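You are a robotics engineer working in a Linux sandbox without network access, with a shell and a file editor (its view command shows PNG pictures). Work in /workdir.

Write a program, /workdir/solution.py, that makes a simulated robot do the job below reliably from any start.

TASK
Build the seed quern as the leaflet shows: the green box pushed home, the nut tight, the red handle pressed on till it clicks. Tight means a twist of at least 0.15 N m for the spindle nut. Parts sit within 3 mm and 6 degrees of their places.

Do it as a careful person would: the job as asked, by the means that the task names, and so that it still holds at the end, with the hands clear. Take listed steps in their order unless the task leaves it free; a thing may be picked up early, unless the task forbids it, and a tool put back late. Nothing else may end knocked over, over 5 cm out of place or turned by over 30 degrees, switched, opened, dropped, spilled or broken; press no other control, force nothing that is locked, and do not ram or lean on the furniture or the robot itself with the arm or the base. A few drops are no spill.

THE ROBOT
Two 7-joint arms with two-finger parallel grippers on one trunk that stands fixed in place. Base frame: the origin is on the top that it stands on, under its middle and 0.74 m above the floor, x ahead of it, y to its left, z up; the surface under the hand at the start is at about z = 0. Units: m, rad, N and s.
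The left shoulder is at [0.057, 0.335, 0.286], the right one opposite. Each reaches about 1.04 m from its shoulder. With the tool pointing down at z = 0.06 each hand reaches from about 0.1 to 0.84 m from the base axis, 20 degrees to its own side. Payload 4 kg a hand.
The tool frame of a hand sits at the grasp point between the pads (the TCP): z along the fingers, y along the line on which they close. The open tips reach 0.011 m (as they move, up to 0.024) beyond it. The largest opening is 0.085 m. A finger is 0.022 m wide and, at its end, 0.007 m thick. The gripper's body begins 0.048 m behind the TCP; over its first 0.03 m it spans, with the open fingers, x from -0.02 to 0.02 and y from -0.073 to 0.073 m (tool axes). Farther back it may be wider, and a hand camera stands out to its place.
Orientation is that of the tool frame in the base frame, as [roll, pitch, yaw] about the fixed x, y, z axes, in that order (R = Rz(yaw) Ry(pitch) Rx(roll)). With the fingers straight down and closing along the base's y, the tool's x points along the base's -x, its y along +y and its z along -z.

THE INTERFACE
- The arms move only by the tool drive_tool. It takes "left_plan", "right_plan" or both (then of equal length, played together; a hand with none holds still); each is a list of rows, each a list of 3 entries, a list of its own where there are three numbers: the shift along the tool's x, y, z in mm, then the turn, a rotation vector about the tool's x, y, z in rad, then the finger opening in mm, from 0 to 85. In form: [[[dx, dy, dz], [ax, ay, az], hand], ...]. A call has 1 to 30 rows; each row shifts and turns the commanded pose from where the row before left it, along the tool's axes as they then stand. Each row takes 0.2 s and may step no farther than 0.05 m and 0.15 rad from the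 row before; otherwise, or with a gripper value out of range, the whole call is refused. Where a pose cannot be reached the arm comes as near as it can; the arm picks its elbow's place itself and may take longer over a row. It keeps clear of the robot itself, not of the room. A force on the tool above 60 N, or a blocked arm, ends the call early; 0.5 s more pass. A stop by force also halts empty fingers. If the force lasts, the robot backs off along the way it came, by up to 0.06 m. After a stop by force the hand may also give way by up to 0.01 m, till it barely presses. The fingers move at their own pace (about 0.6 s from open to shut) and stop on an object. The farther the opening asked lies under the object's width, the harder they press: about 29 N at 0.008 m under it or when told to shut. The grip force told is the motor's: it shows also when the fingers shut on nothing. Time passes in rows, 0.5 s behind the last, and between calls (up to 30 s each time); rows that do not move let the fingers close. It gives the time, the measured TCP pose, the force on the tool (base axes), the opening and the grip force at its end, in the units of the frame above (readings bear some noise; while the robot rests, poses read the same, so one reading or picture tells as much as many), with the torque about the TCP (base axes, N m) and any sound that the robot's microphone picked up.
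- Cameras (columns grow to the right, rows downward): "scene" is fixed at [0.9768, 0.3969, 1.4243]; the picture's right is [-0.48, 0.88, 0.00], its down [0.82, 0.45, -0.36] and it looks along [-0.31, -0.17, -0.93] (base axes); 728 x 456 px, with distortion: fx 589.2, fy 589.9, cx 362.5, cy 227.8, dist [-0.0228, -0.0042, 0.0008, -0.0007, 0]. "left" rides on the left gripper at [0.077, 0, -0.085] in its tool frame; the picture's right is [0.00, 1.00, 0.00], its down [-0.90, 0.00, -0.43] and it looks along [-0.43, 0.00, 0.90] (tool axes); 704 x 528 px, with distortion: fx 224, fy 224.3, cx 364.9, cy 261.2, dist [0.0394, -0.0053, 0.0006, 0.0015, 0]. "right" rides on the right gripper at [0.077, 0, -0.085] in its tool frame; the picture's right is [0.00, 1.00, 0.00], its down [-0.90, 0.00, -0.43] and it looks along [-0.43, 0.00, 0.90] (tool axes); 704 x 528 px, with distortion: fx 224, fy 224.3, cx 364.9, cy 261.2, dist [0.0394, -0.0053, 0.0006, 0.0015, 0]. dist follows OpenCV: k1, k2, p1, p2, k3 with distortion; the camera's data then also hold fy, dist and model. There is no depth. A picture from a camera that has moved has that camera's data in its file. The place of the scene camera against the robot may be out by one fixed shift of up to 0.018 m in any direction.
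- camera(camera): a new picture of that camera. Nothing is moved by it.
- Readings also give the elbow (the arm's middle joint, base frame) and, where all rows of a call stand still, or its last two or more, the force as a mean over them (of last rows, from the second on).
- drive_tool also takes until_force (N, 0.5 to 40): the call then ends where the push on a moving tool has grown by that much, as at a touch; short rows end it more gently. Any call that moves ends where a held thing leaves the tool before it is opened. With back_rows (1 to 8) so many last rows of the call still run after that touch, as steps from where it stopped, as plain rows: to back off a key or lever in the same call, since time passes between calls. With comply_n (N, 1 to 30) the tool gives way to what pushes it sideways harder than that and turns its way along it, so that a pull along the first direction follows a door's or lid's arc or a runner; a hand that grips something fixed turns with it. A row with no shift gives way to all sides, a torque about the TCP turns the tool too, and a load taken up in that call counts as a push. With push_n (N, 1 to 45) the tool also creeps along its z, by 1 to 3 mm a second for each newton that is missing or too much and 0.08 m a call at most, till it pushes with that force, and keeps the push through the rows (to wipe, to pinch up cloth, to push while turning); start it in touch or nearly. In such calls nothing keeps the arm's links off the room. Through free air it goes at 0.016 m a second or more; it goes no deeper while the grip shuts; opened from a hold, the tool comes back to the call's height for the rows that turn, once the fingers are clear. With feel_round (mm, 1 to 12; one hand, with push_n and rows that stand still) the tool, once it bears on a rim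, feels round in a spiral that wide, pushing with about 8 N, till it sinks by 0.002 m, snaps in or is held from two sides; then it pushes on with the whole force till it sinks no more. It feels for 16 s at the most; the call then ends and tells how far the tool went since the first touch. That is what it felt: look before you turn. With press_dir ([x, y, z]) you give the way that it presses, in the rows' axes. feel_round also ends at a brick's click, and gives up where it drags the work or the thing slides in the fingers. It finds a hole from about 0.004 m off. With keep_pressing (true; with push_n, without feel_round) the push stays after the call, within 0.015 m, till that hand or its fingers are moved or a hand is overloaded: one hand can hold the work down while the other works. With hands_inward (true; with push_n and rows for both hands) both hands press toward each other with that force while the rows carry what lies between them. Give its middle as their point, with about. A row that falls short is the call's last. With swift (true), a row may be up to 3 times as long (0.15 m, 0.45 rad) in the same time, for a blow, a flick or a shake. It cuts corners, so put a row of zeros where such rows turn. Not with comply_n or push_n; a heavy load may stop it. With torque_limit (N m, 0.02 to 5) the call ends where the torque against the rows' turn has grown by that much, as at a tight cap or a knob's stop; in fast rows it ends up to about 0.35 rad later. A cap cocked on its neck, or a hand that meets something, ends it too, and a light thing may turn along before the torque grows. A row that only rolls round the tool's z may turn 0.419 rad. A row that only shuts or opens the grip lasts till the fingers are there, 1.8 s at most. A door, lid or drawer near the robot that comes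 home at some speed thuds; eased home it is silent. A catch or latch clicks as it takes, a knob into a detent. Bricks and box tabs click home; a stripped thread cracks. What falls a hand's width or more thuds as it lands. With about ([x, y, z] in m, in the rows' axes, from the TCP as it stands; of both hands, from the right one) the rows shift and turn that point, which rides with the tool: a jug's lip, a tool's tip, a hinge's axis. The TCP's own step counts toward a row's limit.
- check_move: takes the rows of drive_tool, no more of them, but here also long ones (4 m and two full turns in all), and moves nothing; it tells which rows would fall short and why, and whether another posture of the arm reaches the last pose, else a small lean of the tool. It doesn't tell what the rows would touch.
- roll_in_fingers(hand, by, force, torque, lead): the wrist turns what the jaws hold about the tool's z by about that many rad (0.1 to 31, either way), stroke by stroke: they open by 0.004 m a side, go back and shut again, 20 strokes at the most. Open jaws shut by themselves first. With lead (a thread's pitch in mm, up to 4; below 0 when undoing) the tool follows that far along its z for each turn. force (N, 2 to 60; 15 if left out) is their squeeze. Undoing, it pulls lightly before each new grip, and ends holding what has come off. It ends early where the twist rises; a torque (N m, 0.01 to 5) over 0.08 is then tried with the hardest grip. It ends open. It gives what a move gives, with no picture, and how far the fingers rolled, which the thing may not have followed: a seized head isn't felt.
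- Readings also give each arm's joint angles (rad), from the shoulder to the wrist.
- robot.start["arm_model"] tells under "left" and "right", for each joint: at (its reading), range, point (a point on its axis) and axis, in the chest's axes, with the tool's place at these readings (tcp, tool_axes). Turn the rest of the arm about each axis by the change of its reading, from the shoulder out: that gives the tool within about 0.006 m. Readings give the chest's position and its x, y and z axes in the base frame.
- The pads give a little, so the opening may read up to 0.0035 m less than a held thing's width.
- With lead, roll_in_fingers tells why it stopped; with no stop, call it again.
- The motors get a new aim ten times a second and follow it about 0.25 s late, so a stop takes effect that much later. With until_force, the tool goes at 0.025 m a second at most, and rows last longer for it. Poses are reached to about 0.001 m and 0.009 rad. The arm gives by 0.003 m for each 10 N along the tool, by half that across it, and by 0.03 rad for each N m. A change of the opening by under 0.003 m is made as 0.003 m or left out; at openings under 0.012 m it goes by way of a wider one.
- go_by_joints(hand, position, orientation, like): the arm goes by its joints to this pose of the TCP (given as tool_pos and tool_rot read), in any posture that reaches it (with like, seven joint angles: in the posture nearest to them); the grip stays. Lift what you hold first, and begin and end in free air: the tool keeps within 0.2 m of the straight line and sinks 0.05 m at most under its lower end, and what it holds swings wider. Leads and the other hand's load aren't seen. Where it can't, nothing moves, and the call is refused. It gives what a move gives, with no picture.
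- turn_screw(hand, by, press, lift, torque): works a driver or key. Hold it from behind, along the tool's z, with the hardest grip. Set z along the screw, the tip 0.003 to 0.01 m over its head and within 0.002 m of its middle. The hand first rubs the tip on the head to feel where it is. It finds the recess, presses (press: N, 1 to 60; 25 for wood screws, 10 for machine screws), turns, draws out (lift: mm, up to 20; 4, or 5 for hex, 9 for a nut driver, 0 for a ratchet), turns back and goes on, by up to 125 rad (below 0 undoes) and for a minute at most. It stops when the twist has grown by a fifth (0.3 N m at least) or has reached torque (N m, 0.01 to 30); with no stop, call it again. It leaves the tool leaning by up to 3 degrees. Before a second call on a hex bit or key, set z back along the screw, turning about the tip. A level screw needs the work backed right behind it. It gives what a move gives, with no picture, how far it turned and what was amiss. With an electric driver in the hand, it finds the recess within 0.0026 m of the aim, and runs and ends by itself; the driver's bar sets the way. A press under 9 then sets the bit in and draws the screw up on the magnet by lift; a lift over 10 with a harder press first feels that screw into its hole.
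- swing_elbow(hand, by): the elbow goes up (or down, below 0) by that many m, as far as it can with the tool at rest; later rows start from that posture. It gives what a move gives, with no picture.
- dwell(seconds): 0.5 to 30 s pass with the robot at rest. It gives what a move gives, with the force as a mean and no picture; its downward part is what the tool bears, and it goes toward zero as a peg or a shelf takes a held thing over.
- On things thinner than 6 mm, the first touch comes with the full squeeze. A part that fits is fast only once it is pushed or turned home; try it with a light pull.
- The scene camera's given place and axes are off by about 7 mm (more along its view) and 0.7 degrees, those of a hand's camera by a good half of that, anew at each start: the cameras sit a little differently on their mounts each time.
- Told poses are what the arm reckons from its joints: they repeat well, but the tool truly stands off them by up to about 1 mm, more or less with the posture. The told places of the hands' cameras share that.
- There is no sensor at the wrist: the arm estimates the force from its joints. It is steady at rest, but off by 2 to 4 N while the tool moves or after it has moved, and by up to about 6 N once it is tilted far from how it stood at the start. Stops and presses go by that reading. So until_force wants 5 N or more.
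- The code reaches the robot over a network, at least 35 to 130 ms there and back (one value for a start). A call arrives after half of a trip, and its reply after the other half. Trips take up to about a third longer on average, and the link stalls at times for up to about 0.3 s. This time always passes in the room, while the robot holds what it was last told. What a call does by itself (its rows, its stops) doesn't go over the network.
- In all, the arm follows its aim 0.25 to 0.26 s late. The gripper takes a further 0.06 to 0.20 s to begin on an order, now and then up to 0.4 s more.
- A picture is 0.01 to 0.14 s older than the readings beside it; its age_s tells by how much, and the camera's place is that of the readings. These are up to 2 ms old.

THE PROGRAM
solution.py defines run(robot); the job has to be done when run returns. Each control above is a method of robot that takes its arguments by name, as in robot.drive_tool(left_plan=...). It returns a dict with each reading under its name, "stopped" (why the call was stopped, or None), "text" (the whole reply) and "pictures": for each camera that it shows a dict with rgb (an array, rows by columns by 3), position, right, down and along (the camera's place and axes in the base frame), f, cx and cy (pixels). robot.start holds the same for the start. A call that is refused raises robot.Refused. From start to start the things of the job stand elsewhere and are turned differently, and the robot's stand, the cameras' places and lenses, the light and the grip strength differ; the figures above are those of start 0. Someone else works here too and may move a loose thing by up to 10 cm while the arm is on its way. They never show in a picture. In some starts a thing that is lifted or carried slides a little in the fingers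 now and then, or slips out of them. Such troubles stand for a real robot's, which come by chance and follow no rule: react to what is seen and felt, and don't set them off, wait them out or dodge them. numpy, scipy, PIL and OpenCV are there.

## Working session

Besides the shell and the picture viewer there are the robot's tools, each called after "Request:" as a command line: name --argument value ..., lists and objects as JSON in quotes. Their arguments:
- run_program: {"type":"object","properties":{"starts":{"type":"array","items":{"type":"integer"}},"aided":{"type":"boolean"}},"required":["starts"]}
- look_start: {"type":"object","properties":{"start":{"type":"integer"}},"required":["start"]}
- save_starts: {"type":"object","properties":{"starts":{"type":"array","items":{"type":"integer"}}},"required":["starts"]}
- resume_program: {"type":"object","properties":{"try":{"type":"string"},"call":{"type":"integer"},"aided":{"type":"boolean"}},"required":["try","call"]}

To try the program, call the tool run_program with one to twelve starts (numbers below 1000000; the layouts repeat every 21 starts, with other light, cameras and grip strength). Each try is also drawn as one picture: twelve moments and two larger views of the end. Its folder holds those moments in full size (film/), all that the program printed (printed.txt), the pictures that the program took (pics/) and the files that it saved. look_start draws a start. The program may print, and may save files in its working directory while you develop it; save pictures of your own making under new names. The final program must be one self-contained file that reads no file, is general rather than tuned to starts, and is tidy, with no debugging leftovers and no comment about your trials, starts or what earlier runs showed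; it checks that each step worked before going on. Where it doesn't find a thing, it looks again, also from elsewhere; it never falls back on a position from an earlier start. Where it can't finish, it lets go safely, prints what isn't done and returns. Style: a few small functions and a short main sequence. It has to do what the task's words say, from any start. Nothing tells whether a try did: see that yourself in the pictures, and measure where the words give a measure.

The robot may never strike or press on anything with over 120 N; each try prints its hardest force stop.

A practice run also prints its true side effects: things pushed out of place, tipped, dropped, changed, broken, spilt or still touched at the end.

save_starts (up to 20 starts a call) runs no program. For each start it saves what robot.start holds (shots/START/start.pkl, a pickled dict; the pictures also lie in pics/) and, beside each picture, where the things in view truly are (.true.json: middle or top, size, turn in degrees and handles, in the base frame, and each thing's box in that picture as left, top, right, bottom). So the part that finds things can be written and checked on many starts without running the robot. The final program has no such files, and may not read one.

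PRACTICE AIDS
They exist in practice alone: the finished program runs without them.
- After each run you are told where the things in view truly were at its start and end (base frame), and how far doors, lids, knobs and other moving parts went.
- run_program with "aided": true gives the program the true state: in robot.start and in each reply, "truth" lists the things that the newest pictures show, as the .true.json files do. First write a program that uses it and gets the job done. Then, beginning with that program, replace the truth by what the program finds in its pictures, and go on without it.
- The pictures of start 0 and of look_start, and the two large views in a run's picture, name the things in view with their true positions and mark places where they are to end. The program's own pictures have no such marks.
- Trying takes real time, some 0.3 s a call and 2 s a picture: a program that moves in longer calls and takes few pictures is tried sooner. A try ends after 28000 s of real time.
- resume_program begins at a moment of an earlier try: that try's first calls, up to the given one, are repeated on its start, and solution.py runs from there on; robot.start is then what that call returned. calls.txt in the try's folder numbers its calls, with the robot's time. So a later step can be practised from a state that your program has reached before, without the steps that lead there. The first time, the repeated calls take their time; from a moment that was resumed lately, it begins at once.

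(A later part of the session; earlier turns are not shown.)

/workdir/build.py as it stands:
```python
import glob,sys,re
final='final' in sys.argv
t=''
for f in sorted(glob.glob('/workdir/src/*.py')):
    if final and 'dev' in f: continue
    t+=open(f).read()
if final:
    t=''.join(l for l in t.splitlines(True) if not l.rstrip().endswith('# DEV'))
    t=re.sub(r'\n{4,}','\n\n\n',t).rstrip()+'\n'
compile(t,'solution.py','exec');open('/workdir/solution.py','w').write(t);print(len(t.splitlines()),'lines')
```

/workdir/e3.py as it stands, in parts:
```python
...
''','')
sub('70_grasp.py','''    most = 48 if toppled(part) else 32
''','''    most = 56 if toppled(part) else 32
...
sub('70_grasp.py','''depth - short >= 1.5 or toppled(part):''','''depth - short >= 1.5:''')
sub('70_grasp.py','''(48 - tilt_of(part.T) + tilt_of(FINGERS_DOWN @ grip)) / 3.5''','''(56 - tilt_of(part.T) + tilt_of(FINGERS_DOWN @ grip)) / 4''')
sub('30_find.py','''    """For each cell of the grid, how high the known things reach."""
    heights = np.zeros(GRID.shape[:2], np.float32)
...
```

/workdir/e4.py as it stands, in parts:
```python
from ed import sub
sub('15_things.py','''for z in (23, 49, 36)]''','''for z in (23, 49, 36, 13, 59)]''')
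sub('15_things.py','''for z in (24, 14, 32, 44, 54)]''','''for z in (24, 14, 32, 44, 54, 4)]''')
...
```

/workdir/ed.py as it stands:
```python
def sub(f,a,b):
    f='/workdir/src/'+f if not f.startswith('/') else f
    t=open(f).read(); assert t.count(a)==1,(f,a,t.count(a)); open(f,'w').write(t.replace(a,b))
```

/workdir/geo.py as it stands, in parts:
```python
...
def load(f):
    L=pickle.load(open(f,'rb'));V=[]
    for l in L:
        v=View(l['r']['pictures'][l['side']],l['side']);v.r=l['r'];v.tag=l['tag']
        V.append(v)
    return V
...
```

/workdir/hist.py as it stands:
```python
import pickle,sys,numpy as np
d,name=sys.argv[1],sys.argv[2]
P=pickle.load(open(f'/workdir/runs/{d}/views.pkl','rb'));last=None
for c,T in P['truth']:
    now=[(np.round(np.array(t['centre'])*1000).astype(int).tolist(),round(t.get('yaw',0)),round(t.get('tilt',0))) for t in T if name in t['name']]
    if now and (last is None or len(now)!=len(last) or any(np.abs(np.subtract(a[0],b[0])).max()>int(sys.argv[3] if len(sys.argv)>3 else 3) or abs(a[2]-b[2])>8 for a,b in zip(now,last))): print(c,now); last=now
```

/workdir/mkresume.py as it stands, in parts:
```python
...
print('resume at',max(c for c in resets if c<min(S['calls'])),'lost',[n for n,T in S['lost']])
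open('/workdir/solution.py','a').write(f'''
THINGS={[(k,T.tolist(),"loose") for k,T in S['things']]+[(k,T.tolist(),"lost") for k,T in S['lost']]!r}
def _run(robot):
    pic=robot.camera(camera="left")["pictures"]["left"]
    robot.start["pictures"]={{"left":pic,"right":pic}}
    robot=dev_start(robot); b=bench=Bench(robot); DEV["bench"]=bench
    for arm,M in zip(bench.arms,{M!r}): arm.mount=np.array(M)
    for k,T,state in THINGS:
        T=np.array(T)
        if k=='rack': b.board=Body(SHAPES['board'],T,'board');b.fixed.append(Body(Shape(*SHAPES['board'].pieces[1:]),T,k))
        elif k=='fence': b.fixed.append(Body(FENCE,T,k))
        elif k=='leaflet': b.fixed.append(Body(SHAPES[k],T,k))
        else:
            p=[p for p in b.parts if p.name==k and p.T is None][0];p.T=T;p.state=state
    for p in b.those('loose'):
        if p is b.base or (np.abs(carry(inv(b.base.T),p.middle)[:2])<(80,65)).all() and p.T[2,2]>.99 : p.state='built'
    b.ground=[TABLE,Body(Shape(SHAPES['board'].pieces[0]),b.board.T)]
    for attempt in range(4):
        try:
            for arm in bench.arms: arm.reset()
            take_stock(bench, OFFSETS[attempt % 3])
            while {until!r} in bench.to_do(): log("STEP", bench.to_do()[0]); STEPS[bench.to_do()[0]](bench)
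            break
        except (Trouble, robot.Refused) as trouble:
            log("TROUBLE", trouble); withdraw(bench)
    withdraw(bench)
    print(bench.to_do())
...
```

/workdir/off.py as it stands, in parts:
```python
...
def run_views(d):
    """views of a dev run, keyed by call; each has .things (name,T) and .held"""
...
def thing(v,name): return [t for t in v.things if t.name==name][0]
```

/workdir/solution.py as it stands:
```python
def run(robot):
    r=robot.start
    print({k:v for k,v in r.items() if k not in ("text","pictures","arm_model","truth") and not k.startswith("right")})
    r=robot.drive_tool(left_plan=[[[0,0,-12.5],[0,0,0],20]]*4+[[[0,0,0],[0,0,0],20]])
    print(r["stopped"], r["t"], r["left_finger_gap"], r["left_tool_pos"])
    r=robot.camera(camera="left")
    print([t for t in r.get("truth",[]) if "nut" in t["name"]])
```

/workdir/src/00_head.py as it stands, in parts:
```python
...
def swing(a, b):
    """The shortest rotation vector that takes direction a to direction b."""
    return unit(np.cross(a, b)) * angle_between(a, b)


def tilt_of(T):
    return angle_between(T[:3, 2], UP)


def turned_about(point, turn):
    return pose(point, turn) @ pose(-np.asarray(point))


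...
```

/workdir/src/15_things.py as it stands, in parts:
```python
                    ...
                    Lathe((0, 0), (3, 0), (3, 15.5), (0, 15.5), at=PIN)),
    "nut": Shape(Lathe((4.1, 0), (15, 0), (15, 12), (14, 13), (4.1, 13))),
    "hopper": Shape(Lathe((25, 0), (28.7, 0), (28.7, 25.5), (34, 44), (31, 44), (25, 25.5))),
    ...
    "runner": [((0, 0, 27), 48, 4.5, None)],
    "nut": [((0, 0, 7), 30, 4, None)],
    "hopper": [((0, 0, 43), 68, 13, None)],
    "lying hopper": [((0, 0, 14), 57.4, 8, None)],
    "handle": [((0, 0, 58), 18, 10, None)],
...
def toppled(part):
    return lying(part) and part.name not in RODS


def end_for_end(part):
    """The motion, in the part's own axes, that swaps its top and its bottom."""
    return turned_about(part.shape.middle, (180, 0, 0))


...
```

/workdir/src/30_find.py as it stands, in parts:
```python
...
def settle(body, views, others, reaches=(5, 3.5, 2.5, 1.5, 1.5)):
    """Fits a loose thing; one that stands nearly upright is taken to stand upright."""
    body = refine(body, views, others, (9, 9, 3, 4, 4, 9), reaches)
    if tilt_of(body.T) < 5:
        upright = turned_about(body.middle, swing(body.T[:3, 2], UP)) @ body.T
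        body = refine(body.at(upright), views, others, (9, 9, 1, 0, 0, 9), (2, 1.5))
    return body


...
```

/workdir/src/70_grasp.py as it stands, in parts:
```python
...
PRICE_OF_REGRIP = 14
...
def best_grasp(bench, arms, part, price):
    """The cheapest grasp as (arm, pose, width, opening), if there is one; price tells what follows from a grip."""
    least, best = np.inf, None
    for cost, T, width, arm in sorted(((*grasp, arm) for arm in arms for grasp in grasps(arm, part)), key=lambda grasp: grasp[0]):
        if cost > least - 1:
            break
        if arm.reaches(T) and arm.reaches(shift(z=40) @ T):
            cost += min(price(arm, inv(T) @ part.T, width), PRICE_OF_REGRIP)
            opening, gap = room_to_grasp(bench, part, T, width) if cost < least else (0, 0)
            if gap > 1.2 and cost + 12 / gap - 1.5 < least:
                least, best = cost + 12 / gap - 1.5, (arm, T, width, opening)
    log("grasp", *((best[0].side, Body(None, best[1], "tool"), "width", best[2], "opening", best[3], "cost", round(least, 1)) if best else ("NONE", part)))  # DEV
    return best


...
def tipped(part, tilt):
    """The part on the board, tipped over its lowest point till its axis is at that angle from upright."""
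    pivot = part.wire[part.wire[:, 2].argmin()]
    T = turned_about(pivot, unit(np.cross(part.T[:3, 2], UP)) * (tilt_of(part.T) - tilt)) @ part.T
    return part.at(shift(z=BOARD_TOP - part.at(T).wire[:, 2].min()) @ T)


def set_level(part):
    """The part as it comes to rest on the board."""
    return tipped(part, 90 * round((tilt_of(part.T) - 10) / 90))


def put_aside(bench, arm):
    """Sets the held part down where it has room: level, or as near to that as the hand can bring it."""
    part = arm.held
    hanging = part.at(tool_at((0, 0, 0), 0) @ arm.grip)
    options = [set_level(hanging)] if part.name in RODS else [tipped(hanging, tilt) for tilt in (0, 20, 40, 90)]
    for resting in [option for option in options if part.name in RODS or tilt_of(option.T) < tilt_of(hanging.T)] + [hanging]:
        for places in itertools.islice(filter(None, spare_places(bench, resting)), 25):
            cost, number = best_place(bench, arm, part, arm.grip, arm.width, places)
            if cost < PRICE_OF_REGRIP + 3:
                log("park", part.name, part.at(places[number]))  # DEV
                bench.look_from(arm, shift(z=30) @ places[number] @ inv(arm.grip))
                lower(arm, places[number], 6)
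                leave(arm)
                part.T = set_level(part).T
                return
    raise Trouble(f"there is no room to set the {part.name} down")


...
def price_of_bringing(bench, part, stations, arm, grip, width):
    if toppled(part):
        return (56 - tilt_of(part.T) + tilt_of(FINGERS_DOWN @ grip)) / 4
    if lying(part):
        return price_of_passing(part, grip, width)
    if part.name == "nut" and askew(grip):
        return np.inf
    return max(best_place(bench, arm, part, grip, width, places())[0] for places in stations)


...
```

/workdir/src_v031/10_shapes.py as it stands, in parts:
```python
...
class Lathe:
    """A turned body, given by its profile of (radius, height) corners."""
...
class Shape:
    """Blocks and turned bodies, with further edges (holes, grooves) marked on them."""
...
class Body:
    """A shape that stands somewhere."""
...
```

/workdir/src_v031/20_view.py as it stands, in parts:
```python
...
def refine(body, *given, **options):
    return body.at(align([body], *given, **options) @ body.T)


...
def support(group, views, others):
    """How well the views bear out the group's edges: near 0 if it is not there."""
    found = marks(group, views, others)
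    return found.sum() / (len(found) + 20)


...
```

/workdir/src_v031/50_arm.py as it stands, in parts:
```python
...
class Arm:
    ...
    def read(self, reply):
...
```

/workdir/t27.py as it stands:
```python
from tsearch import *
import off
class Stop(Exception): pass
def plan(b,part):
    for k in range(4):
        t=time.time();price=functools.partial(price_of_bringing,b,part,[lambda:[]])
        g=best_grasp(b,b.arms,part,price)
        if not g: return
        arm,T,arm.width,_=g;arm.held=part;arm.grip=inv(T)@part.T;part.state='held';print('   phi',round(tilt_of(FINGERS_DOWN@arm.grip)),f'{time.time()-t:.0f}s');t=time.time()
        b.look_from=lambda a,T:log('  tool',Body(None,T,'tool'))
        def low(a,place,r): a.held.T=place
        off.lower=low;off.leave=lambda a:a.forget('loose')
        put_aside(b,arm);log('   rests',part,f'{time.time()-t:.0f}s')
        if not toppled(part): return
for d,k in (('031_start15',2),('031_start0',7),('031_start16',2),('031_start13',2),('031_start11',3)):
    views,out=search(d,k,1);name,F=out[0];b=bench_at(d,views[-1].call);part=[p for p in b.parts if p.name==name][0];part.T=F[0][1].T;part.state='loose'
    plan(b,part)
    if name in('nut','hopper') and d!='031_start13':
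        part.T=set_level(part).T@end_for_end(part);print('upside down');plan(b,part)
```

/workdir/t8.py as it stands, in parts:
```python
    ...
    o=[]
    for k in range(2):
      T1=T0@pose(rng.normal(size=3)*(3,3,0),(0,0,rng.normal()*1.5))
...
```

View /workdir/v/a.png

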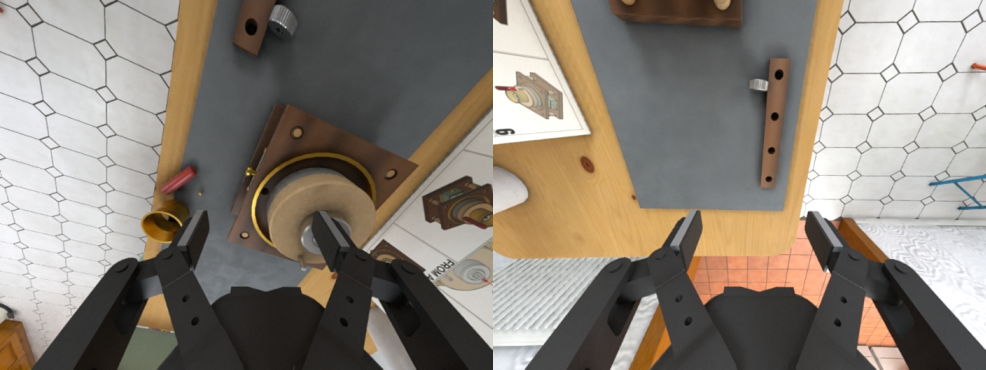

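```bash
cd /workdir && python3 - <<'E'
from ed import sub
sub('15_things.py','''    "nut": [((0, 0, 7), 30, 4, None)],
''','''    "nut": [((0, 0, 7), 30, 4, None)],
    "lying nut": [((0, 0, 6.5), 30, 4, None), ((0, 0, 6.5), 13, 2, 2)],
''')
sub('70_grasp.py','''tilt_of(FINGERS_DOWN @ grip)) / 4''','''tilt_of(FINGERS_DOWN @ grip)) / 3.5''')
sub('70_grasp.py','''            if cost < PRICE_OF_REGRIP + 3:
                log("park"''','''            if cost < PRICE_OF_REGRIP + 1:
                log("park"''')
s=open('t27.py').read().replace("(('031_start15',2),('031_start0',7),('031_start16',2),('031_start13',2),('031_start11',3))","(('031_start16',2),('031_start11',3))").replace("part.T=set_level(part).T@end_for_end(part)","part.T=tipped(part,0).T@end_for_end(part)")
open('t27.py','w').write(s)
E
python3 t27.py 2>&1 | cut -c1-150 | grep -v "park"
```

```text
031_start16 2 348 hopper truth [([369, 65, 40], 83)] 16s [(0.56, [369, 65, 39], 83)]
0/0 grasp left <tool [363.0, 70.0, 49.0] yaw 142 lean 0> width 57.4 opening 81.4 cost 15.7
   phi 83 0s
0/0   tool <tool [476.0, 158.0, 67.0] yaw 120 lean 63>
0/0    rests <hopper [477.5, 154.4, 9.0] yaw -61.6 tilt 0.0> 1s
upside down
0/0 grasp left <tool [473.0, 162.0, 47.0] yaw 124 lean 48> width 57.4 opening 81.4 cost 14.1
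   phi 132 1s
0/0   tool <tool [497.0, 141.0, 82.0] yaw 160 lean 42>
0/0    rests <hopper [502.8, 138.9, 43.0] yaw -110.0 tilt 90.0> 2s
0/0 grasp left <tool [485.0, 145.0, 54.0] yaw 160 lean 24> width 57.4 opening 81.4 cost 15.8
   phi 66 0s
0/0   tool <tool [493.0, 146.0, 70.0] yaw 180 lean 46>
0/0    rests <hopper [491.3, 146.4, 9.0] yaw -174.0 tilt 0.0> 2s
031_start11 3 350 nut truth [([601, -135, 24], 90)] 7s [(0.53, [602, -135, 24], 88)]
0/0 grasp right <tool [602.0, -136.0, 46.0] yaw 175 lean 2> width 13 opening 37 cost 20.7
   phi 90 3s
0/0   tool <tool [478.0, -129.0, 76.0] yaw -160 lean 0>
0/0    rests <nut [479.8, -134.7, 24.0] yaw 20.0 tilt 90.0> 6s
0/0 grasp left <tool [478.0, -129.0, 44.0] yaw 110 lean 0> width 30 opening 54 cost 16.5
   phi 90 1s
0/0   tool <tool [442.0, -128.0, 66.0] yaw 0 lean 50>
0/0    rests <nut [449.9, -128.2, 9.0] yaw -0.0 tilt 0.0> 4s
upside down
0/0 grasp right <tool [450.0, -128.0, 35.0] yaw -150 lean 0> width 30 opening 54 cost 15.9
   phi 180 1s
0/0   tool <tool [478.0, -129.0, 65.0] yaw -160 lean 0>
0/0    rests <nut [477.6, -128.6, 22.0] yaw -10.0 tilt 180.0> 0s
0/0 grasp right <tool [478.0, -129.0, 35.0] yaw -148 lean 0> width 30 opening 54 cost 15.9
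   phi 180 1s
0/0   tool <tool [478.0, -129.0, 65.0] yaw -160 lean 0>
0/0    rests <nut [477.6, -128.6, 22.0] yaw -22.0 tilt 180.0> 0s
0/0 grasp right <tool [478.0, -129.0, 35.0] yaw -148 lean 0> width 30 opening 54 cost 15.9
   phi 180 1s
0/0   tool <tool [478.0, -129.0, 65.0] yaw -160 lean 0>
0/0    rests <nut [477.6, -128.6, 22.0] yaw -34.0 tilt 180.0> 0s
0/0 grasp right <tool [478.0, -129.0, 35.0] yaw -148 lean 0> width 30 opening 54 cost 15.9
   phi 180 1s
0/0   tool <tool [478.0, -129.0, 65.0] yaw -160 lean 0>
0/0    rests <nut [477.6, -128.6, 22.0] yaw -46.0 tilt 180.0> 0s
```

```bash
cd /workdir && python3 - <<'E'
from ed import sub
sub('70_grasp.py','''        return (56 - tilt_of(part.T) + tilt_of(FINGERS_DOWN @ grip)) / 3.5''','''        righted = tilt_of(part.T) - tilt_of(FINGERS_DOWN @ grip)
        return ((65 - righted) / 12) ** 2''')
sub('70_grasp.py','''inv(T) @ part.T, width), PRICE_OF_REGRIP)''','''inv(T) @ part.T, width), np.inf if toppled(part) else PRICE_OF_REGRIP)''')
E
python3 t27.py 2>&1 | cut -c1-150 | grep -v "park"
```

```text
031_start16 2 348 hopper truth [([369, 65, 40], 83)] 15s [(0.56, [369, 65, 39], 83)]
0/0 grasp right <tool [365.0, 68.0, 49.0] yaw -38 lean 16> width 57.4 opening 81.4 cost 23.2
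   phi 67 1s
0/0   tool <tool [473.0, 154.0, 70.0] yaw -40 lean 47>
0/0    rests <hopper [475.0, 152.3, 9.0] yaw -41.6 tilt 0.0> 2s
upside down
0/0 grasp left <tool [484.0, 152.0, 47.0] yaw -180 lean 48> width 57.4 opening 81.4 cost 13.8
   phi 132 1s
0/0   tool <tool [466.0, 146.0, 82.0] yaw 180 lean 42>
0/0    rests <hopper [460.1, 146.4, 43.0] yaw -90.0 tilt 90.0> 2s
0/0 grasp left <tool [479.0, 146.0, 54.0] yaw 180 lean 24> width 57.4 opening 81.4 cost 18.6
   phi 66 0s
0/0   tool <tool [471.0, 146.0, 70.0] yaw 180 lean 46>
0/0    rests <hopper [472.8, 146.4, 9.0] yaw -138.0 tilt 0.0> 0s
031_start11 3 350 nut truth [([601, -135, 24], 90)] 7s [(0.53, [602, -135, 24], 88)]
0/0 grasp right <tool [602.0, -136.0, 46.0] yaw 175 lean 2> width 13 opening 37 cost 37.7
   phi 90 8s
0/0   tool <tool [478.0, -129.0, 76.0] yaw -160 lean 0>
0/0    rests <nut [479.8, -134.7, 24.0] yaw 20.0 tilt 90.0> 5s
0/0 grasp left <tool [476.0, -123.0, 43.0] yaw 110 lean 16> width 30 opening 54 cost 23.6
   phi 74 3s
0/0   tool <tool [472.0, -138.0, 70.0] yaw 60 lean 34>
0/0    rests <nut [473.7, -135.3, 9.0] yaw 60.0 tilt 0.0> 4s
upside down
0/0 grasp right <tool [467.0, -145.0, 36.0] yaw -126 lean 48> width 30 opening 54 cost 23.3
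   phi 132 9s
0/0   tool <tool [493.0, -141.0, 66.0] yaw 140 lean 42>
0/0    rests <nut [482.6, -132.8, 24.0] yaw 50.0 tilt 90.0> 2s
0/0 grasp left <tool [475.0, -127.0, 44.0] yaw 140 lean 8> width 30 opening 54 cost 27.0
   phi 82 5s
0/0   tool <tool [467.0, -137.0, 68.0] yaw 40 lean 42>
0/0    rests <nut [471.7, -133.5, 9.0] yaw 34.0 tilt 0.0> 4s
```

```bash
cd /workdir && python3 - <<'E'
import pickle
for d in ('031_start15','031_start16','031_start11','031_start17','030_start3','030_start9','031_start0'):
    P=pickle.load(open(f'runs/{d}/views.pkl','rb'));resets=[int(l.split()[0]) for l in open(f'runs/{d}/calls.txt') if 'go_by_joints' in l]
    print(d,[(k,max(c for c in resets if c<min(S['calls'])),[n[:3] for n,T in S['lost']]) for k,S in enumerate(P['searches']) if k][-6:])
E
python3 mkresume.py 031_start15 2 runner
```

```text
031_start15 [(1, 205, ['bed']), (2, 270, ['run']), (3, 270, ['run']), (4, 270, ['run'])]
031_start16 [(1, 244, ['nut']), (2, 324, ['hop']), (3, 324, ['hop']), (4, 324, ['hop'])]
031_start11 [(1, 236, ['nut']), (2, 282, ['nut']), (3, 282, ['nut']), (4, 368, ['nut'])]
031_start17 [(1, 218, ['bed']), (2, 283, ['run']), (3, 328, ['run']), (4, 393, ['nut']), (5, 438, ['nut'])]
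030_start3 [(1, 58, ['pil']), (2, 101, ['pil']), (3, 215, ['pil']), (4, 259, ['pil']), (5, 320, ['pil'])]
030_start9 [(4, 286, ['dec']), (5, 327, ['pil']), (6, 327, ['pil']), (7, 327, ['pil']), (8, 478, ['pil']), (9, 534, ['pil'])]
031_start0 [(4, 297, ['box']), (5, 378, ['bed']), (6, 443, ['run']), (7, 488, ['run']), (8, 488, ['run']), (9, 488, ['run'])]
1947 lines
resume at 270 lost ['runner']
```

Request:
resume_program --try "031_start15" --call 270 --aided true

```text
start 15: the program ran to its end; ended at 635 s after 54 calls; force stops 0; side effects: none; picture: runs/035_start15/film.png
truly, at the start (base frame, m): quern base middle [0.484, 0.034, 0.026], turned 90.0 degrees; pillar middle [0.685, 0.216, 0.036], turned 175.0 degrees; pillar middle [0.666, -0.107, 0.045], turned 2.0 degrees; pillar middle [0.686, 0.062, 0.036], turned -94.0 degrees; pillar middle [0.669, -0.34, 0.045], turned -35.0 degrees; meal scoop box middle [0.447, 0.194, 0.026], turned 90.0 degrees; quern deck middle [0.45, -0.201, 0.047], turned 90.0 degrees; bed stone middle [0.417, 0.342, 0.036], turned -127.0 degrees; runner stone middle [0.592, 0.313, 0.027], turned -13.0 degrees; hopper middle [0.609, 0.2, 0.031], turned 90.0 degrees; spindle nut middle [0.533, -0.328, 0.016], turned 82.0 degrees; turning handle middle [0.625, 0.019, 0.018], turned -117.0 degrees; seed quern leaflet middle [0.181, 0.054, 0.133], turned 95.0 degrees; seed quern parts board middle [0.504, 0.034, 0.011], turned 90.0 degrees
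truly, at the end (base frame, m): quern base middle [0.484, 0.034, 0.026], turned 90.0 degrees; pillar middle [0.544, 0.11, 0.056], turned 154.0 degrees; pillar middle [0.425, -0.041, 0.056], turned 24.0 degrees; pillar middle [0.424, 0.109, 0.056], turned -108.0 degrees; pillar middle [0.545, -0.04, 0.056], turned -2.0 degrees; meal scoop box middle [0.491, 0.034, 0.048], turned 90.0 degrees; quern deck middle [0.484, 0.034, 0.119], turned 90.0 degrees; bed stone middle [0.485, 0.034, 0.119], turned -170.0 degrees; runner stone middle [0.485, 0.033, 0.129], turned 87.0 degrees; hopper middle [0.627, 0.211, 0.031], turned 84.0 degrees; spindle nut middle [0.533, -0.329, 0.016], turned 82.0 degrees; turning handle middle [0.623, 0.02, 0.018], turned 155.0 degrees; sponge middle [0.365, 0.705, 0.156]; coffee bean beaker middle [0.51, 0.8, 0.18], turned -90.0 degrees
['nut', 'hopper', 'handle']
613/40 SLID
```

```bash
cd /workdir
cut -c1-170 runs/035_start15/log.txt; python3 mkresume.py 031_start16 2 hopper
```

```text
556/19 found quern 0.67 [0.0,-0.1,-0.0] -0.1 1
576/26 pin 0.27 298.5 0.07
576/26 spotted 0.71 <runner [525.7, 149.5, 57.0] yaw 13.6 tilt 60.3>
594/30 examined [0.58,0.74] <runner [525.8, 149.6, 57.3] yaw 13.8 tilt 60.4> moved [0.1,0.1,0.3]
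594/30 pin 0.24 358.5 0.11
594/30 neighbour <hopper [608.7, 199.5, 8.8] yaw 3.7 tilt 0.0> 0.37 [7.2,5.5,-5.7]
594/30 STEP runner
594/30 grasp left <tool [526.0, 187.0, 80.0] yaw 90 lean 56> width 48 opening 72 cost 14.7
601/34 examined [0.59,0.74] <runner [525.9, 149.4, 57.7] yaw 14.4 tilt 60.5> moved [0.2,-0.1,0.5]
601/34 pin 0.26 358.5 0.13
601/34 neighbour <hopper [608.7, 199.5, 8.8] yaw 3.7 tilt 0.0> 0.23 [4.6,3.2,-3.6]
601/34 grasp left <tool [526.0, 187.0, 80.0] yaw 90 lean 56> width 48 opening 72 cost 14.7
609/36 take left 0.76 [-0.1,0.7,-1.1]
613/40 held runner 0.36 [0.61,0.47,0.49,0.49,0.76,0.75,0.34,0.23,0.61,0.61] [-0.01,0.35,0.01] free [-2.75,0.51,-0.38] [-0.6,-17.9,-3.3] gap 47.7
613/40 SLID
618/42 held runner 0.73 [0.73,0.73,0.48,0.33,0.45,0.73,0.53,0.53,0.74,0.73] [-0.02,0.0,-0.01] free [-0.02,-0.02,-0.07] [-0.8,-0.2,1.2] gap 47.7
618/42 quern 0.77 [-0.7,0.2,0.1] 0.04
621/45 held runner 0.74 [0.74,0.74,0.52,0.45,0.42,0.74,0.73,0.52,0.74,0.73] [-0.0,-0.01,-0.01] free [-0.02,-0.02,-0.07] [-0.1,-0.3,-0.3] gap 47.7
621/45 quern 0.78 [0.1,0.0,-0.1] -0.0
622/46 above [-0.0,0.6,49.0] tilt 0.33
627/47 lowered [0.4,-0.5,-0.1] [-0.3, -0.7, -0.9]
629/50 quern 0.77 [-0.2,0.1,-0.1] -0.07
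629/50 confirm runner 0.81 [0.4,-0.6,-0.1] [-0.0,0.0,-2.5]
635/53 END real 162 cpu 22 
1947 lines
resume at 324 lost ['hopper']
```

Request:
resume_program --try "031_start16" --call 324 --aided true

```text
start 16: the program ran to its end; ended at 952 s after 73 calls; force stops 0; side effects: none; picture: runs/036_start16/film.png
truly, at the start (base frame, m): quern base middle [0.49, -0.053, 0.026], turned 90.0 degrees; pillar middle [0.664, -0.234, 0.045], turned 112.0 degrees; pillar middle [0.686, -0.385, 0.036], turned 101.0 degrees; pillar middle [0.597, -0.462, 0.045], turned -48.0 degrees; pillar middle [0.402, -0.179, 0.045], turned 128.0 degrees; meal scoop box middle [0.455, 0.108, 0.026], turned 90.0 degrees; quern deck middle [0.459, -0.394, 0.047], turned 5.0 degrees; bed stone middle [0.409, 0.248, 0.036], turned 164.0 degrees; runner stone middle [0.565, 0.311, 0.027], turned 124.0 degrees; hopper middle [0.694, 0.066, 0.028], turned -66.0 degrees; spindle nut middle [0.626, -0.05, 0.016], turned 57.0 degrees; turning handle middle [0.664, 0.201, 0.018], turned 102.0 degrees; seed quern parts board middle [0.51, -0.053, 0.011], turned 90.0 degrees; seed quern leaflet middle [0.191, 0.018, 0.133], turned 81.0 degrees
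truly, at the end (base frame, m): quern base middle [0.49, -0.053, 0.026], turned 89.0 degrees; pillar middle [0.431, 0.023, 0.056], turned 151.0 degrees; pillar middle [0.549, -0.129, 0.056], turned 129.0 degrees; pillar middle [0.551, 0.022, 0.056], turned 9.0 degrees; pillar middle [0.43, -0.128, 0.056], turned 132.0 degrees; meal scoop box middle [0.497, -0.053, 0.048], turned 90.0 degrees; quern deck middle [0.49, -0.053, 0.119], turned 89.0 degrees; bed stone middle [0.49, -0.053, 0.119], turned 132.0 degrees; runner stone middle [0.49, -0.053, 0.129], turned 89.0 degrees; hopper middle [0.49, -0.054, 0.153], turned -130.0 degrees; spindle nut middle [0.49, -0.053, 0.152], turned 114.0 degrees; turning handle middle [0.667, 0.202, 0.018], turned 18.0 degrees; sponge middle [0.365, 0.605, 0.156]; coffee bean beaker middle [0.51, 0.7, 0.18], turned -90.0 degrees; seed quern parts board middle [0.51, -0.053, 0.011], turned 90.0 degrees
['handle']
```

```bash
cd /workdir; grep -v "quern 0\|^[0-9/]* pin" runs/036_start16/log.txt | cut -c1-150; python3 mkresume.py 031_start11 2 nut
```

```text
842/26 spotted 0.55 <hopper [352.3, 78.3, 35.9] yaw -48.2 tilt 82.7>
873/31 examined [0.68,0.63] <hopper [352.3, 78.6, 37.3] yaw -35.6 tilt 82.9> moved [0.1,0.4,1.3]
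873/31 STEP hopper
873/31 grasp right <tool [365.0, 68.0, 49.0] yaw -38 lean 16> width 57.4 opening 81.4 cost 23.1
886/36 examined [0.5,0.62] <hopper [352.8, 78.5, 37.4] yaw -58.3 tilt 83.1> moved [1.3,-0.0,1.0]
886/36 grasp right <tool [366.0, 68.0, 50.0] yaw -38 lean 16> width 57.4 opening 81.4 cost 23.2
890/38 take right 0.47 [-0.3,-0.0,-0.1]
896/42 held hopper 0.61 [0.64,0.38,0.37,0.2,0.15,0.46,0.63,0.13,0.62,0.63] [-0.18,-0.15,-0.14] free [-0.19,-0.08,-0.72] [-0.1,0.1,0.3] gap 57.3
896/42 park hopper <hopper [476.3, 151.2, 18.8] yaw -42.5 tilt 20.0>
902/44 held hopper 0.59 [0.6,0.52,0.34,0.18,0.23,0.38,0.59,0.09,0.57,0.6] [-0.1,0.14,-0.09] free [-0.25,0.23,-0.41] [-0.2,-0.0,0.6] gap 57.3
904/45 above [1.0,-0.3,9.3] tilt 0.21
906/46 lowered [0.5,0.4,-0.1] [-2.5, 0.9, -1.7]
909/48 grasp left <tool [476.0, 153.0, 56.0] yaw 156 lean 0> width 68 opening 85 cost 3.8
922/53 examined [0.78,0.81] <hopper [473.9, 152.6, 9.4] yaw -42.2 tilt 0.0> moved [-1.6,-0.2,0.4]
922/53 neighbour <handle [677.9, 170.3, 17.7] yaw -108.2 tilt 91.6> 0.45 [-3.4,-1.0,-0.7]
922/53 grasp left <tool [474.0, 153.0, 56.0] yaw 156 lean 0> width 68 opening 85 cost 3.8
926/55 take left 0.74 [-0.3,-0.3,-0.1]
930/59 held hopper 0.72 [0.72,0.72,0.61,0.15,0.45,0.72,0.72,0.25,0.72,0.72] [-0.04,-0.3,0.09] free [-0.25,-0.3,0.34] [0.0,-0.2,0.0] gap 67.6
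934/61 held hopper 0.69 [0.7,0.7,0.54,0.08,0.3,0.7,0.7,0.25,0.69,0.7] [-0.05,-0.01,0.05] free [-0.47,-0.02,0.48] [0.1,-0.4,-0.1] gap 67.6
938/64 held hopper 0.72 [0.72,0.72,0.46,0.18,0.36,0.72,0.62,0.34,0.72,0.72] [-0.03,-0.02,0.05] free [-0.36,-0.03,0.39] [0.0,-0.3,-0.0] gap 67.6
940/65 above [0.4,-0.1,31.3] tilt 0.23
943/66 lowered [0.3,-0.5,-0.4] [0.3, 0.0, 1.7]
946/69 confirm hopper 0.75 [0.1,-0.1,-0.6] [-0.0,0.0,-0.0]
952/72 END real 296 cpu 33 
1947 lines
resume at 282 lost ['nut']
```

Request:
resume_program --try "031_start11" --call 282 --aided true

```text
start 11: the program ran to its end; ended at 965 s after 104 calls; force stops 0; side effects: none; picture: runs/037_start11/film.png
truly, at the start (base frame, m): quern base middle [0.49, 0.032, 0.026], turned 89.0 degrees; pillar middle [0.681, -0.329, 0.036], turned -141.0 degrees; pillar middle [0.668, -0.004, 0.045], turned 73.0 degrees; pillar middle [0.591, -0.243, 0.045], turned -108.0 degrees; pillar middle [0.604, -0.175, 0.045], turned -146.0 degrees; meal scoop box middle [0.473, 0.192, 0.026], turned 102.0 degrees; quern deck middle [0.451, -0.202, 0.047], turned 89.0 degrees; bed stone middle [0.4, 0.361, 0.036], turned 142.0 degrees; runner stone middle [0.586, 0.373, 0.027], turned 27.0 degrees; hopper middle [0.674, 0.179, 0.031], turned 81.0 degrees; spindle nut middle [0.662, -0.232, 0.016], turned 105.0 degrees; turning handle middle [0.677, 0.101, 0.018], turned 67.0 degrees; seed quern parts board middle [0.51, 0.032, 0.011], turned 89.0 degrees; seed quern leaflet middle [0.182, -0.013, 0.133], turned 93.0 degrees
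truly, at the end (base frame, m): quern base middle [0.49, 0.033, 0.026], turned 89.0 degrees; pillar middle [0.552, 0.107, 0.056], turned -84.0 degrees; pillar middle [0.432, 0.108, 0.056], turned 70.0 degrees; pillar middle [0.549, -0.043, 0.056], turned -88.0 degrees; pillar middle [0.43, -0.042, 0.056], turned -120.0 degrees; meal scoop box middle [0.497, 0.032, 0.048], turned 89.0 degrees; quern deck middle [0.491, 0.033, 0.119], turned 89.0 degrees; bed stone middle [0.491, 0.033, 0.119], turned 95.0 degrees; runner stone middle [0.49, 0.033, 0.129], turned 89.0 degrees; hopper middle [0.674, 0.179, 0.031], turned 81.0 degrees; spindle nut middle [0.491, 0.033, 0.152], turned -53.0 degrees; turning handle middle [0.675, 0.102, 0.018], turned 147.0 degrees; sponge middle [0.365, 0.705, 0.156]
['hopper', 'handle']
713/57 SLID
```

```bash
cd /workdir; grep -v "quern 0\|^[0-9/]* pin\|neighbour" runs/037_start11/log.txt | sed 's/\[0\.[0-9.,-]*\] \[/[/' | cut -c1-130; python3 mkresume.py 031_start17 5 nut
```

```text
631/26 spotted 0.5 <nut [602.3, -141.8, 23.5] yaw -4.0 tilt 89.2>
647/30 examined [0.55,0.41] <nut [601.7, -141.6, 23.0] yaw -0.3 tilt 85.4> moved [-0.3,0.1,-0.1]
647/30 STEP nut
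647/30 grasp right <tool [600.0, -136.0, 45.0] yaw 175 lean 10> width 13 opening 37 cost 43.8
661/34 examined [0.54,0.42] <nut [601.8, -141.3, 22.8] yaw 0.3 tilt 85.3> moved [-0.5,-1.0,0.3]
661/34 grasp right <tool [599.0, -136.0, 46.0] yaw 173 lean 9> width 13 opening 37 cost 41.9
669/36 take right 0.5 [-0.7,-0.1,0.2]
674/40 held nut 0.19 [-0.02,0.21,-0.01] free [-1.54,0.07,0.46] [0.0,-7.0,0.1] gap 13.3
674/40 park nut <nut [479.8, -134.7, 24.0] yaw 20.7 tilt 89.4>
682/42 held nut 0.24 [0.01,-0.18,0.01] free [-2.89,-0.06,0.12] [-0.0,-16.0,-0.3] gap 12.7
684/43 above [0.2,0.0,8.8] tilt 0.22
686/44 lowered [-0.1, 0.5, 0.2]
688/46 grasp left <tool [476.0, -123.0, 43.0] yaw 109 lean 16> width 30 opening 54 cost 23.6
702/51 examined [0.47,0.58] <nut [481.2, -131.6, 22.8] yaw 33.7 tilt 83.3> moved [1.2,3.0,-0.5]
702/51 grasp left <tool [477.0, -120.0, 45.0] yaw 110 lean 16> width 30 opening 54 cost 26.1
708/53 take left 0.55 [-0.7,0.0,0.3]
713/57 held nut 0.25 [-0.03,0.06,-0.02] free [-2.51,-0.0,-0.87] [-0.0,-9.5,0.0] gap 29.1
713/57 SLID
713/57 park nut <nut [476.5, -130.5, 14.1] yaw 32.8 tilt 20.0>
720/59 held nut 0.48 [-0.03,-0.03,-0.01] free [-1.27,0.01,-0.39] [-0.0,-6.1,-0.1] gap 29.1
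722/60 above [0.0,-0.4,8.9] tilt 0.25
723/61 short left stopped in row 5 (left hand): the force on the tool changed by as much [-3.7,-0.2,-5.7] [1.035, 1.372, -0.365, 0
723/61 lowered [-0.0,-0.6,5.8] [-1.6, -2.6, -0.8]
726/63 grasp right <tool [476.0, -132.0, 36.0] yaw -152 lean 0> width 30 opening 54 cost 3.8
738/68 examined [0.67,0.66] <nut [473.8, -135.4, 8.8] yaw 43.1 tilt 0.0> moved [-2.2,-3.5,-0.2]
738/68 grasp right <tool [474.0, -135.0, 36.0] yaw -155 lean 0> width 30 opening 54 cost 3.8
742/70 take right 0.69 [-0.0,-0.4,0.0]
746/74 held nut 0.52 [-0.13,-0.23,-0.09] free [-0.24,-0.24,-0.08] [-0.0,0.5,0.0] gap 29.6
750/76 held nut 0.58 [-0.07,-0.01,-0.03] free [-1.38,0.04,1.59] [-0.0,-0.5,-0.0] gap 29.6
752/79 held nut 0.55 [-0.06,-0.04,-0.04] free [-0.52,-0.13,0.45] [0.8,-0.4,-0.0] gap 29.6
757/81 above [-0.1,-0.9,8.0] tilt 0.22
759/82 short right stopped in row 5 (right hand): the force on the tool changed by as muc [-0.2,-0.1,0.0] [0.316, 0.846, -0.815, 1
759/82 lowered [-0.8, -1.6, 0.1]
768/83 rolled [-0.4,-0.1,-8.2] None 3.054 44.5
796/85 rolled [-0.3,0.1,1.1] None 6.109 44.5
824/87 rolled [0.1,0.1,-0.2] None 6.109 44.7
852/89 rolled [-0.1,0.3,0.7] None 6.109 44.5
880/91 rolled [-0.4,0.3,0.9] None 6.109 44.7
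908/93 rolled [-0.6,0.3,2.0] None 6.109 44.7
936/95 rolled [-0.2,-0.0,0.0] None 6.109 44.5
954/97 rolled [-0.7,-0.4,0.1] the twist at the wrist rose to the torque asked for 0.541 44.7
956/100 confirm nut 0.58 [-0.0,0.0,0.0]
965/103 END real 1036 cpu 43 
1947 lines
resume at 438 lost ['nut']
```

Request:
resume_program --try "031_start17" --call 438 --aided true

```text
start 17: the program ran to its end; ended at 1955 s after 461 calls; force stops 0; side effects: none; picture: runs/038_start17/film.png
truly, at the start (base frame, m): quern base middle [0.513, 0.018, 0.026], turned -91.0 degrees; pillar middle [0.57, -0.157, 0.045], turned 142.0 degrees; pillar middle [0.592, -0.215, 0.045], turned 75.0 degrees; pillar middle [0.685, -0.024, 0.036], turned -138.0 degrees; pillar middle [0.669, -0.412, 0.011], turned 4.0 degrees; meal scoop box middle [0.45, 0.212, 0.026], turned 90.0 degrees; quern deck middle [0.45, -0.234, 0.047], turned -98.0 degrees; bed stone middle [0.393, 0.355, 0.036], turned -148.0 degrees; runner stone middle [0.577, 0.419, 0.027], turned 39.0 degrees; hopper middle [0.599, 0.205, 0.031], turned 71.0 degrees; spindle nut middle [0.672, -0.069, 0.016], turned -173.0 degrees; turning handle middle [0.364, 0.088, 0.018], turned 169.0 degrees; seed quern leaflet middle [0.194, 0.039, 0.133], turned 86.0 degrees; seed quern parts board middle [0.508, 0.052, 0.011], turned 90.0 degrees
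truly, at the end (base frame, m): quern base middle [0.513, 0.018, 0.026], turned -91.0 degrees; pillar middle [0.454, 0.094, 0.056], turned 174.0 degrees; pillar middle [0.572, -0.058, 0.056], turned 94.0 degrees; pillar middle [0.452, -0.056, 0.056], turned -123.0 degrees; pillar middle [0.574, 0.092, 0.056], turned -131.0 degrees; meal scoop box middle [0.506, 0.018, 0.048], turned -91.0 degrees; quern deck middle [0.513, 0.019, 0.119], turned -91.0 degrees; bed stone middle [0.513, 0.019, 0.119], turned 170.0 degrees; runner stone middle [0.513, 0.02, 0.129], turned -91.0 degrees; hopper middle [0.624, 0.196, 0.031], turned 76.0 degrees; spindle nut middle [0.479, -0.148, 0.016], turned 82.0 degrees; turning handle middle [0.361, 0.088, 0.018], turned 179.0 degrees; sponge middle [0.365, 0.705, 0.156]; coffee bean beaker middle [0.51, 0.8, 0.18], turned -90.0 degrees; seed quern parts board middle [0.508, 0.052, 0.011], turned 90.0 degrees
['nut', 'hopper', 'handle']
1064/82 SLID
1127/108 TROUBLE the nut is not where it was
1458/248 TROUBLE no grip brings the nut to its place
1692/347 SLID
1698/351 TROUBLE no grip brings the nut to its place
1947/455 TROUBLE no grip brings the nut to its place
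```

```bash
cd /workdir; python3 build.py final; grep -v "quern \|^[0-9/]* pin\|neighbour" runs/038_start17/log.txt | sed 's/\[0\.[0-9.,-]*\] \[/[/' | cut -c1-125 | sed -n 8,62p; python3 hist.py 038_start17 nut 30 | head -20
```

```text
1842 lines
957/40 held nut 0.59 [-0.0,0.08,0.01] free [-0.46,0.0,0.54] [0.8,-0.3,-0.0] gap 29.6
961/42 held nut 0.51 [0.01,0.05,0.03] free [-1.15,0.0,1.49] [0.0,-0.5,0.0] gap 29.6
964/45 held nut 0.53 [-0.01,-0.03,-0.0] free [-0.54,-0.08,0.58] [0.8,-0.4,-0.0] gap 29.6
969/47 above [0.2,0.1,8.1] tilt 0.24
970/48 lowered [-0.3, 2.7, -0.7]
973/50 park nut <nut [478.8, -148.1, 22.1] yaw -10.4 tilt 179.8>
980/52 held nut 0.52 [0.05,-0.03,0.04] free [-0.15,-0.04,1.07] [0.8,-0.1,-0.0] gap 29.6
982/53 above [-0.2,-0.3,8.9] tilt 0.23
984/54 lowered [-0.8, 0.7, 2.1]
986/56 grasp right <tool [472.0, -158.0, 36.0] yaw -124 lean 48> width 30 opening 54 cost 23.4
1001/60 examined [0.61,0.58] <nut [479.0, -148.1, 20.6] yaw -4.2 tilt 177.7> moved [-0.1,0.5,-1.4]
1001/60 grasp right <tool [478.0, -157.0, 36.0] yaw -94 lean 40> width 30 opening 54 cost 26.4
1014/62 take right 0.72 [0.2,1.0,0.4]
1019/66 held nut 0.59 [-0.03,-0.12,-0.01] free [-1.64,-0.04,0.56] [-0.0,-7.5,-0.1] gap 30.0
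1019/66 park nut <nut [482.2, -146.8, 27.6] yaw -70.6 tilt 146.1>
1026/68 held nut 0.64 [-0.06,-0.06,-0.04] free [-1.64,-0.02,1.39] [0.0,0.1,0.0] gap 30.0
1028/69 above [-0.2,0.0,9.4] tilt 0.29
1030/70 lowered [-1.7, 1.6, 2.1]
1032/72 grasp right <tool [466.0, -159.0, 36.0] yaw -125 lean 48> width 30 opening 54 cost 23.3
1047/76 examined [0.62,0.56] <nut [470.5, -146.0, 20.6] yaw -73.1 tilt 178.4> moved [-2.6,3.8,-1.4]
1047/76 grasp right <tool [462.0, -147.0, 36.0] yaw -175 lean 40> width 30 opening 54 cost 25.2
1059/78 take right 0.72 [0.6,0.2,-0.1]
1064/82 held nut 0.49 [-0.04,0.5,-0.03] free [-1.02,0.58,0.16] [-0.0,4.6,0.4] gap 30.0
1064/82 SLID
1064/82 park nut <nut [482.0, -147.1, 27.4] yaw -60.4 tilt 148.8>
1069/84 held nut 0.66 [-0.04,0.23,-0.01] free [-0.82,0.29,0.72] [-0.8,-1.5,0.1] gap 30.0
1071/85 above [-0.4,0.2,9.3] tilt 0.15
1073/86 lowered [-0.6, 2.0, 1.2]
1076/88 grasp right <tool [467.0, -159.0, 36.0] yaw -125 lean 48> width 30 opening 54 cost 23.4
1091/92 examined [0.56,0.61] <nut [472.4, -149.9, 20.5] yaw -53.1 tilt 179.0> moved [-1.4,-0.4,-1.5]
1091/92 grasp right <tool [473.0, -159.0, 36.0] yaw -83 lean 40> width 30 opening 54 cost 25.5
1103/94 take right 0.72 [0.1,0.9,0.1]
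1107/98 held nut 0.57 [-0.01,0.38,0.0] free [-1.61,0.35,0.76] [0.0,-6.9,0.3] gap 29.3
1107/98 park nut <nut [482.3, -146.7, 27.7] yaw -126.0 tilt 144.7>
1114/100 held nut 0.62 [-0.05,0.08,-0.05] free [-1.57,0.01,0.32] [0.0,-6.7,0.2] gap 29.3
1116/101 above [-0.1,-0.0,8.6] tilt 0.18
1118/102 lowered [-0.6, 2.3, 1.7]
1120/104 grasp right <tool [481.0, -147.0, 39.0] yaw -158 lean 40> width 30 opening 54 cost 14.2
1127/108 examined [0.05,0.03] <nut [490.5, -140.1, 20.6] yaw -65.1 tilt 88.0> moved [-7.9,0.2,-3.2]
1127/108 TROUBLE the nut is not where it was
1192/138 spotted 0.76 <nut [472.0, -150.1, 8.0] yaw -2.8 tilt 6.2>
1206/142 examined [0.64,0.66] <nut [473.6, -149.6, 8.3] yaw -4.5 tilt 0.0> moved [0.9,0.4,0.3]
1206/142 STEP nut
1206/142 grasp right <tool [473.0, -151.0, 37.0] yaw -131 lean 4> width 30 opening 54 cost 8.3
1212/146 examined [0.66,0.64] <nut [473.6, -149.7, 8.2] yaw -4.1 tilt 0.0> moved [1.3,0.4,0.8]
1212/146 grasp right <tool [474.0, -150.0, 35.0] yaw -154 lean 0> width 30 opening 54 cost 3.8
1216/148 take right 0.66 [-0.3,-0.2,0.6]
1220/152 held nut 0.53 [-0.06,0.51,-0.05] free [-1.7,0.51,1.68] [0.0,-2.4,0.0] gap 29.6
1224/154 held nut 0.53 [-0.03,0.13,-0.02] free [-0.46,0.04,0.45] [0.8,-0.1,-0.0] gap 29.6
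1226/157 held nut 0.54 [-0.03,-0.09,-0.02] free [-0.43,-0.12,0.4] [0.8,-0.5,-0.0] gap 29.6
1231/159 above [0.2,0.5,8.1] tilt 0.26
1233/160 lowered [-0.8, 2.3, 0.3]
1236/162 park nut <nut [478.8, -148.1, 22.0] yaw -10.0 tilt 180.0>
1243/164 held nut 0.5 [0.04,0.03,0.04] free [-0.02,0.09,0.84] [-0.0,-0.4,-0.0] gap 29.6
1244/165 above [0.0,-0.3,9.1] tilt 0.03
1 [([652, -41, 16], 47, 180)]
41 [([474, -17, 194], 54, 180)]
43 [([513, 21, 194], 54, 180)]
48 [([513, 19, 158], 141, 180)]
51 [([478, -148, 45], 29, 180)]
67 [([479, -147, 53], -43, 140)]
71 [([470, -146, 16], -55, 180)]
83 [([480, -147, 54], -46, 140)]
87 [([472, -149, 16], -40, 180)]
99 [([479, -147, 54], -109, 140)]
102 [([479, -147, 23], -109, 140)]
103 [([473, -149, 16], -116, 180)]
153 [([474, -19, 195], -98, 180)]
155 [([514, 20, 194], -97, 180)]
160 [([513, 19, 159], -10, 180)]
163 [([480, -148, 46], -121, 180)]
179 [([480, -147, 54], 180, 148)]
182 [([480, -147, 23], -180, 148)]
183 [([477, -148, 16], -175, 180)]
195 [([478, -148, 52], -151, 148)]
```

```bash
cd /workdir && cat > e5.py <<'E'
from ed import sub
sub('70_grasp.py','''for tilt in (0, 20, 40, 90)]''','''for tilt in (0, 20, 40, 90, 100)]''')
sub('70_grasp.py','''    return tipped(part, 90 * round((tilt_of(part.T) - 10) / 90))''','''    return tipped(part, 90 * np.digitize(tilt_of(part.T), (52, 125)))''')
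sub('30_find.py','''    """Fits a loose thing; one that stands nearly upright is taken to stand upright."""''','''    """Fits a loose thing; one that stands nearly level, either way up, is taken to stand level."""''')
sub('30_find.py','''    if tilt_of(body.T) < 5:
        upright = turned_about(body.middle, swing(body.T[:3, 2], UP)) @ body.T
        body = refine(body.at(upright),''','''    if not 5 < tilt_of(body.T) < 175:
        level = turned_about(body.middle, swing(body.T[:3, 2], UP * np.sign(body.T[2, 2]))) @ body.T
        body = refine(body.at(level),''')
E
python3 e5.py; cat > t29.py <<'E'
from off import *
import re
old=SHAPES['nut'];new=Shape(Lathe((4.1,0),(14,0),(15,1),(15,12),(14,13),(4.1,13)))
R=[]
for d in ('026_start100','026_start101','026_start102','026_start103','026_start104','026_start105','031_start18'):
    V=run_views(d);P=pickle.load(open(f'runs/{d}/views.pkl','rb'))['views']
    for r in [r for r in P if r['held'] and r['held'][0]=='nut'][:3]:
        v=V[r['call']];ax=v.tool[:3,:3];o=[]
        for S in(old,new):
            b=refine(Body(S,v.held.T),[v],[],(0.12,.5,.12,.2,.12,.5),(3,2,1.5,1.5),ax);o+=[support([b],[v],[]),*(ax.T@(b.middle-v.held.middle))]
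        R.append(o)
    l=[l for l in open(f'runs/{d}/log.txt') if 'examined' in l and '<nut' in l][-1];c=int(l.split()[0].split('/')[1]);vs=[V[k] for k in [k for k in V.calls if k<=c][-2:]];n=thing(vs[0],'nut')
    print(d,[(round(float(support([b],vs,[])),2),b.T[:3,3].round(1).tolist()) for b in(settle(Body(S,n.T),vs,[]) for S in(old,new))])
R=np.array(R);print(R.mean(0).round(2),np.abs(R[:,1:4]-R[:,5:]).max(0).round(2))
E
python3 t29.py
```

```text
026_start100 [(0.67, [627.3, -50.3, 8.5]), (0.68, [627.3, -50.3, 8.5])]
026_start101 [(0.68, [671.4, -67.9, 9.6]), (0.68, [671.4, -67.9, 9.6])]
026_start102 [(0.72, [317.0, 134.7, 8.9]), (0.72, [317.0, 134.6, 9.1])]
026_start103 [(0.68, [677.2, -138.6, 9.1]), (0.69, [677.2, -138.6, 9.1])]
026_start104 [(0.71, [352.0, -18.9, 9.0]), (0.71, [352.0, -18.9, 9.0])]
026_start105 [(0.71, [649.1, 16.3, 9.0]), (0.72, [649.1, 16.4, 9.0])]
031_start18 [(0.69, [440.1, 95.0, 153.1]), (0.69, [440.1, 95.0, 153.1])]
[ 0.56 -0.   -0.06  0.    0.57  0.01 -0.07  0.01] [0.05 0.04 0.02]
```

```bash
cd /workdir && python3 - <<'E'
from ed import sub
sub('15_things.py','''(4.1, 0), (15, 0), (15, 12)''','''(4.1, 0), (14, 0), (15, 1), (15, 12)''')
E
python3 mkresume.py 031_start17 5 nut; sed -i 's/for attempt in range(4):\n        try/XX/' solution.py; python3 - <<'E'
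s=open('/workdir/solution.py').read()
i=s.rindex('for attempt in range(4):');s=s[:i]+s[i:].replace('range(4)','range(2)',1);open('/workdir/solution.py','w').write(s)
E
```

```text
1947 lines
resume at 438 lost ['nut']
```

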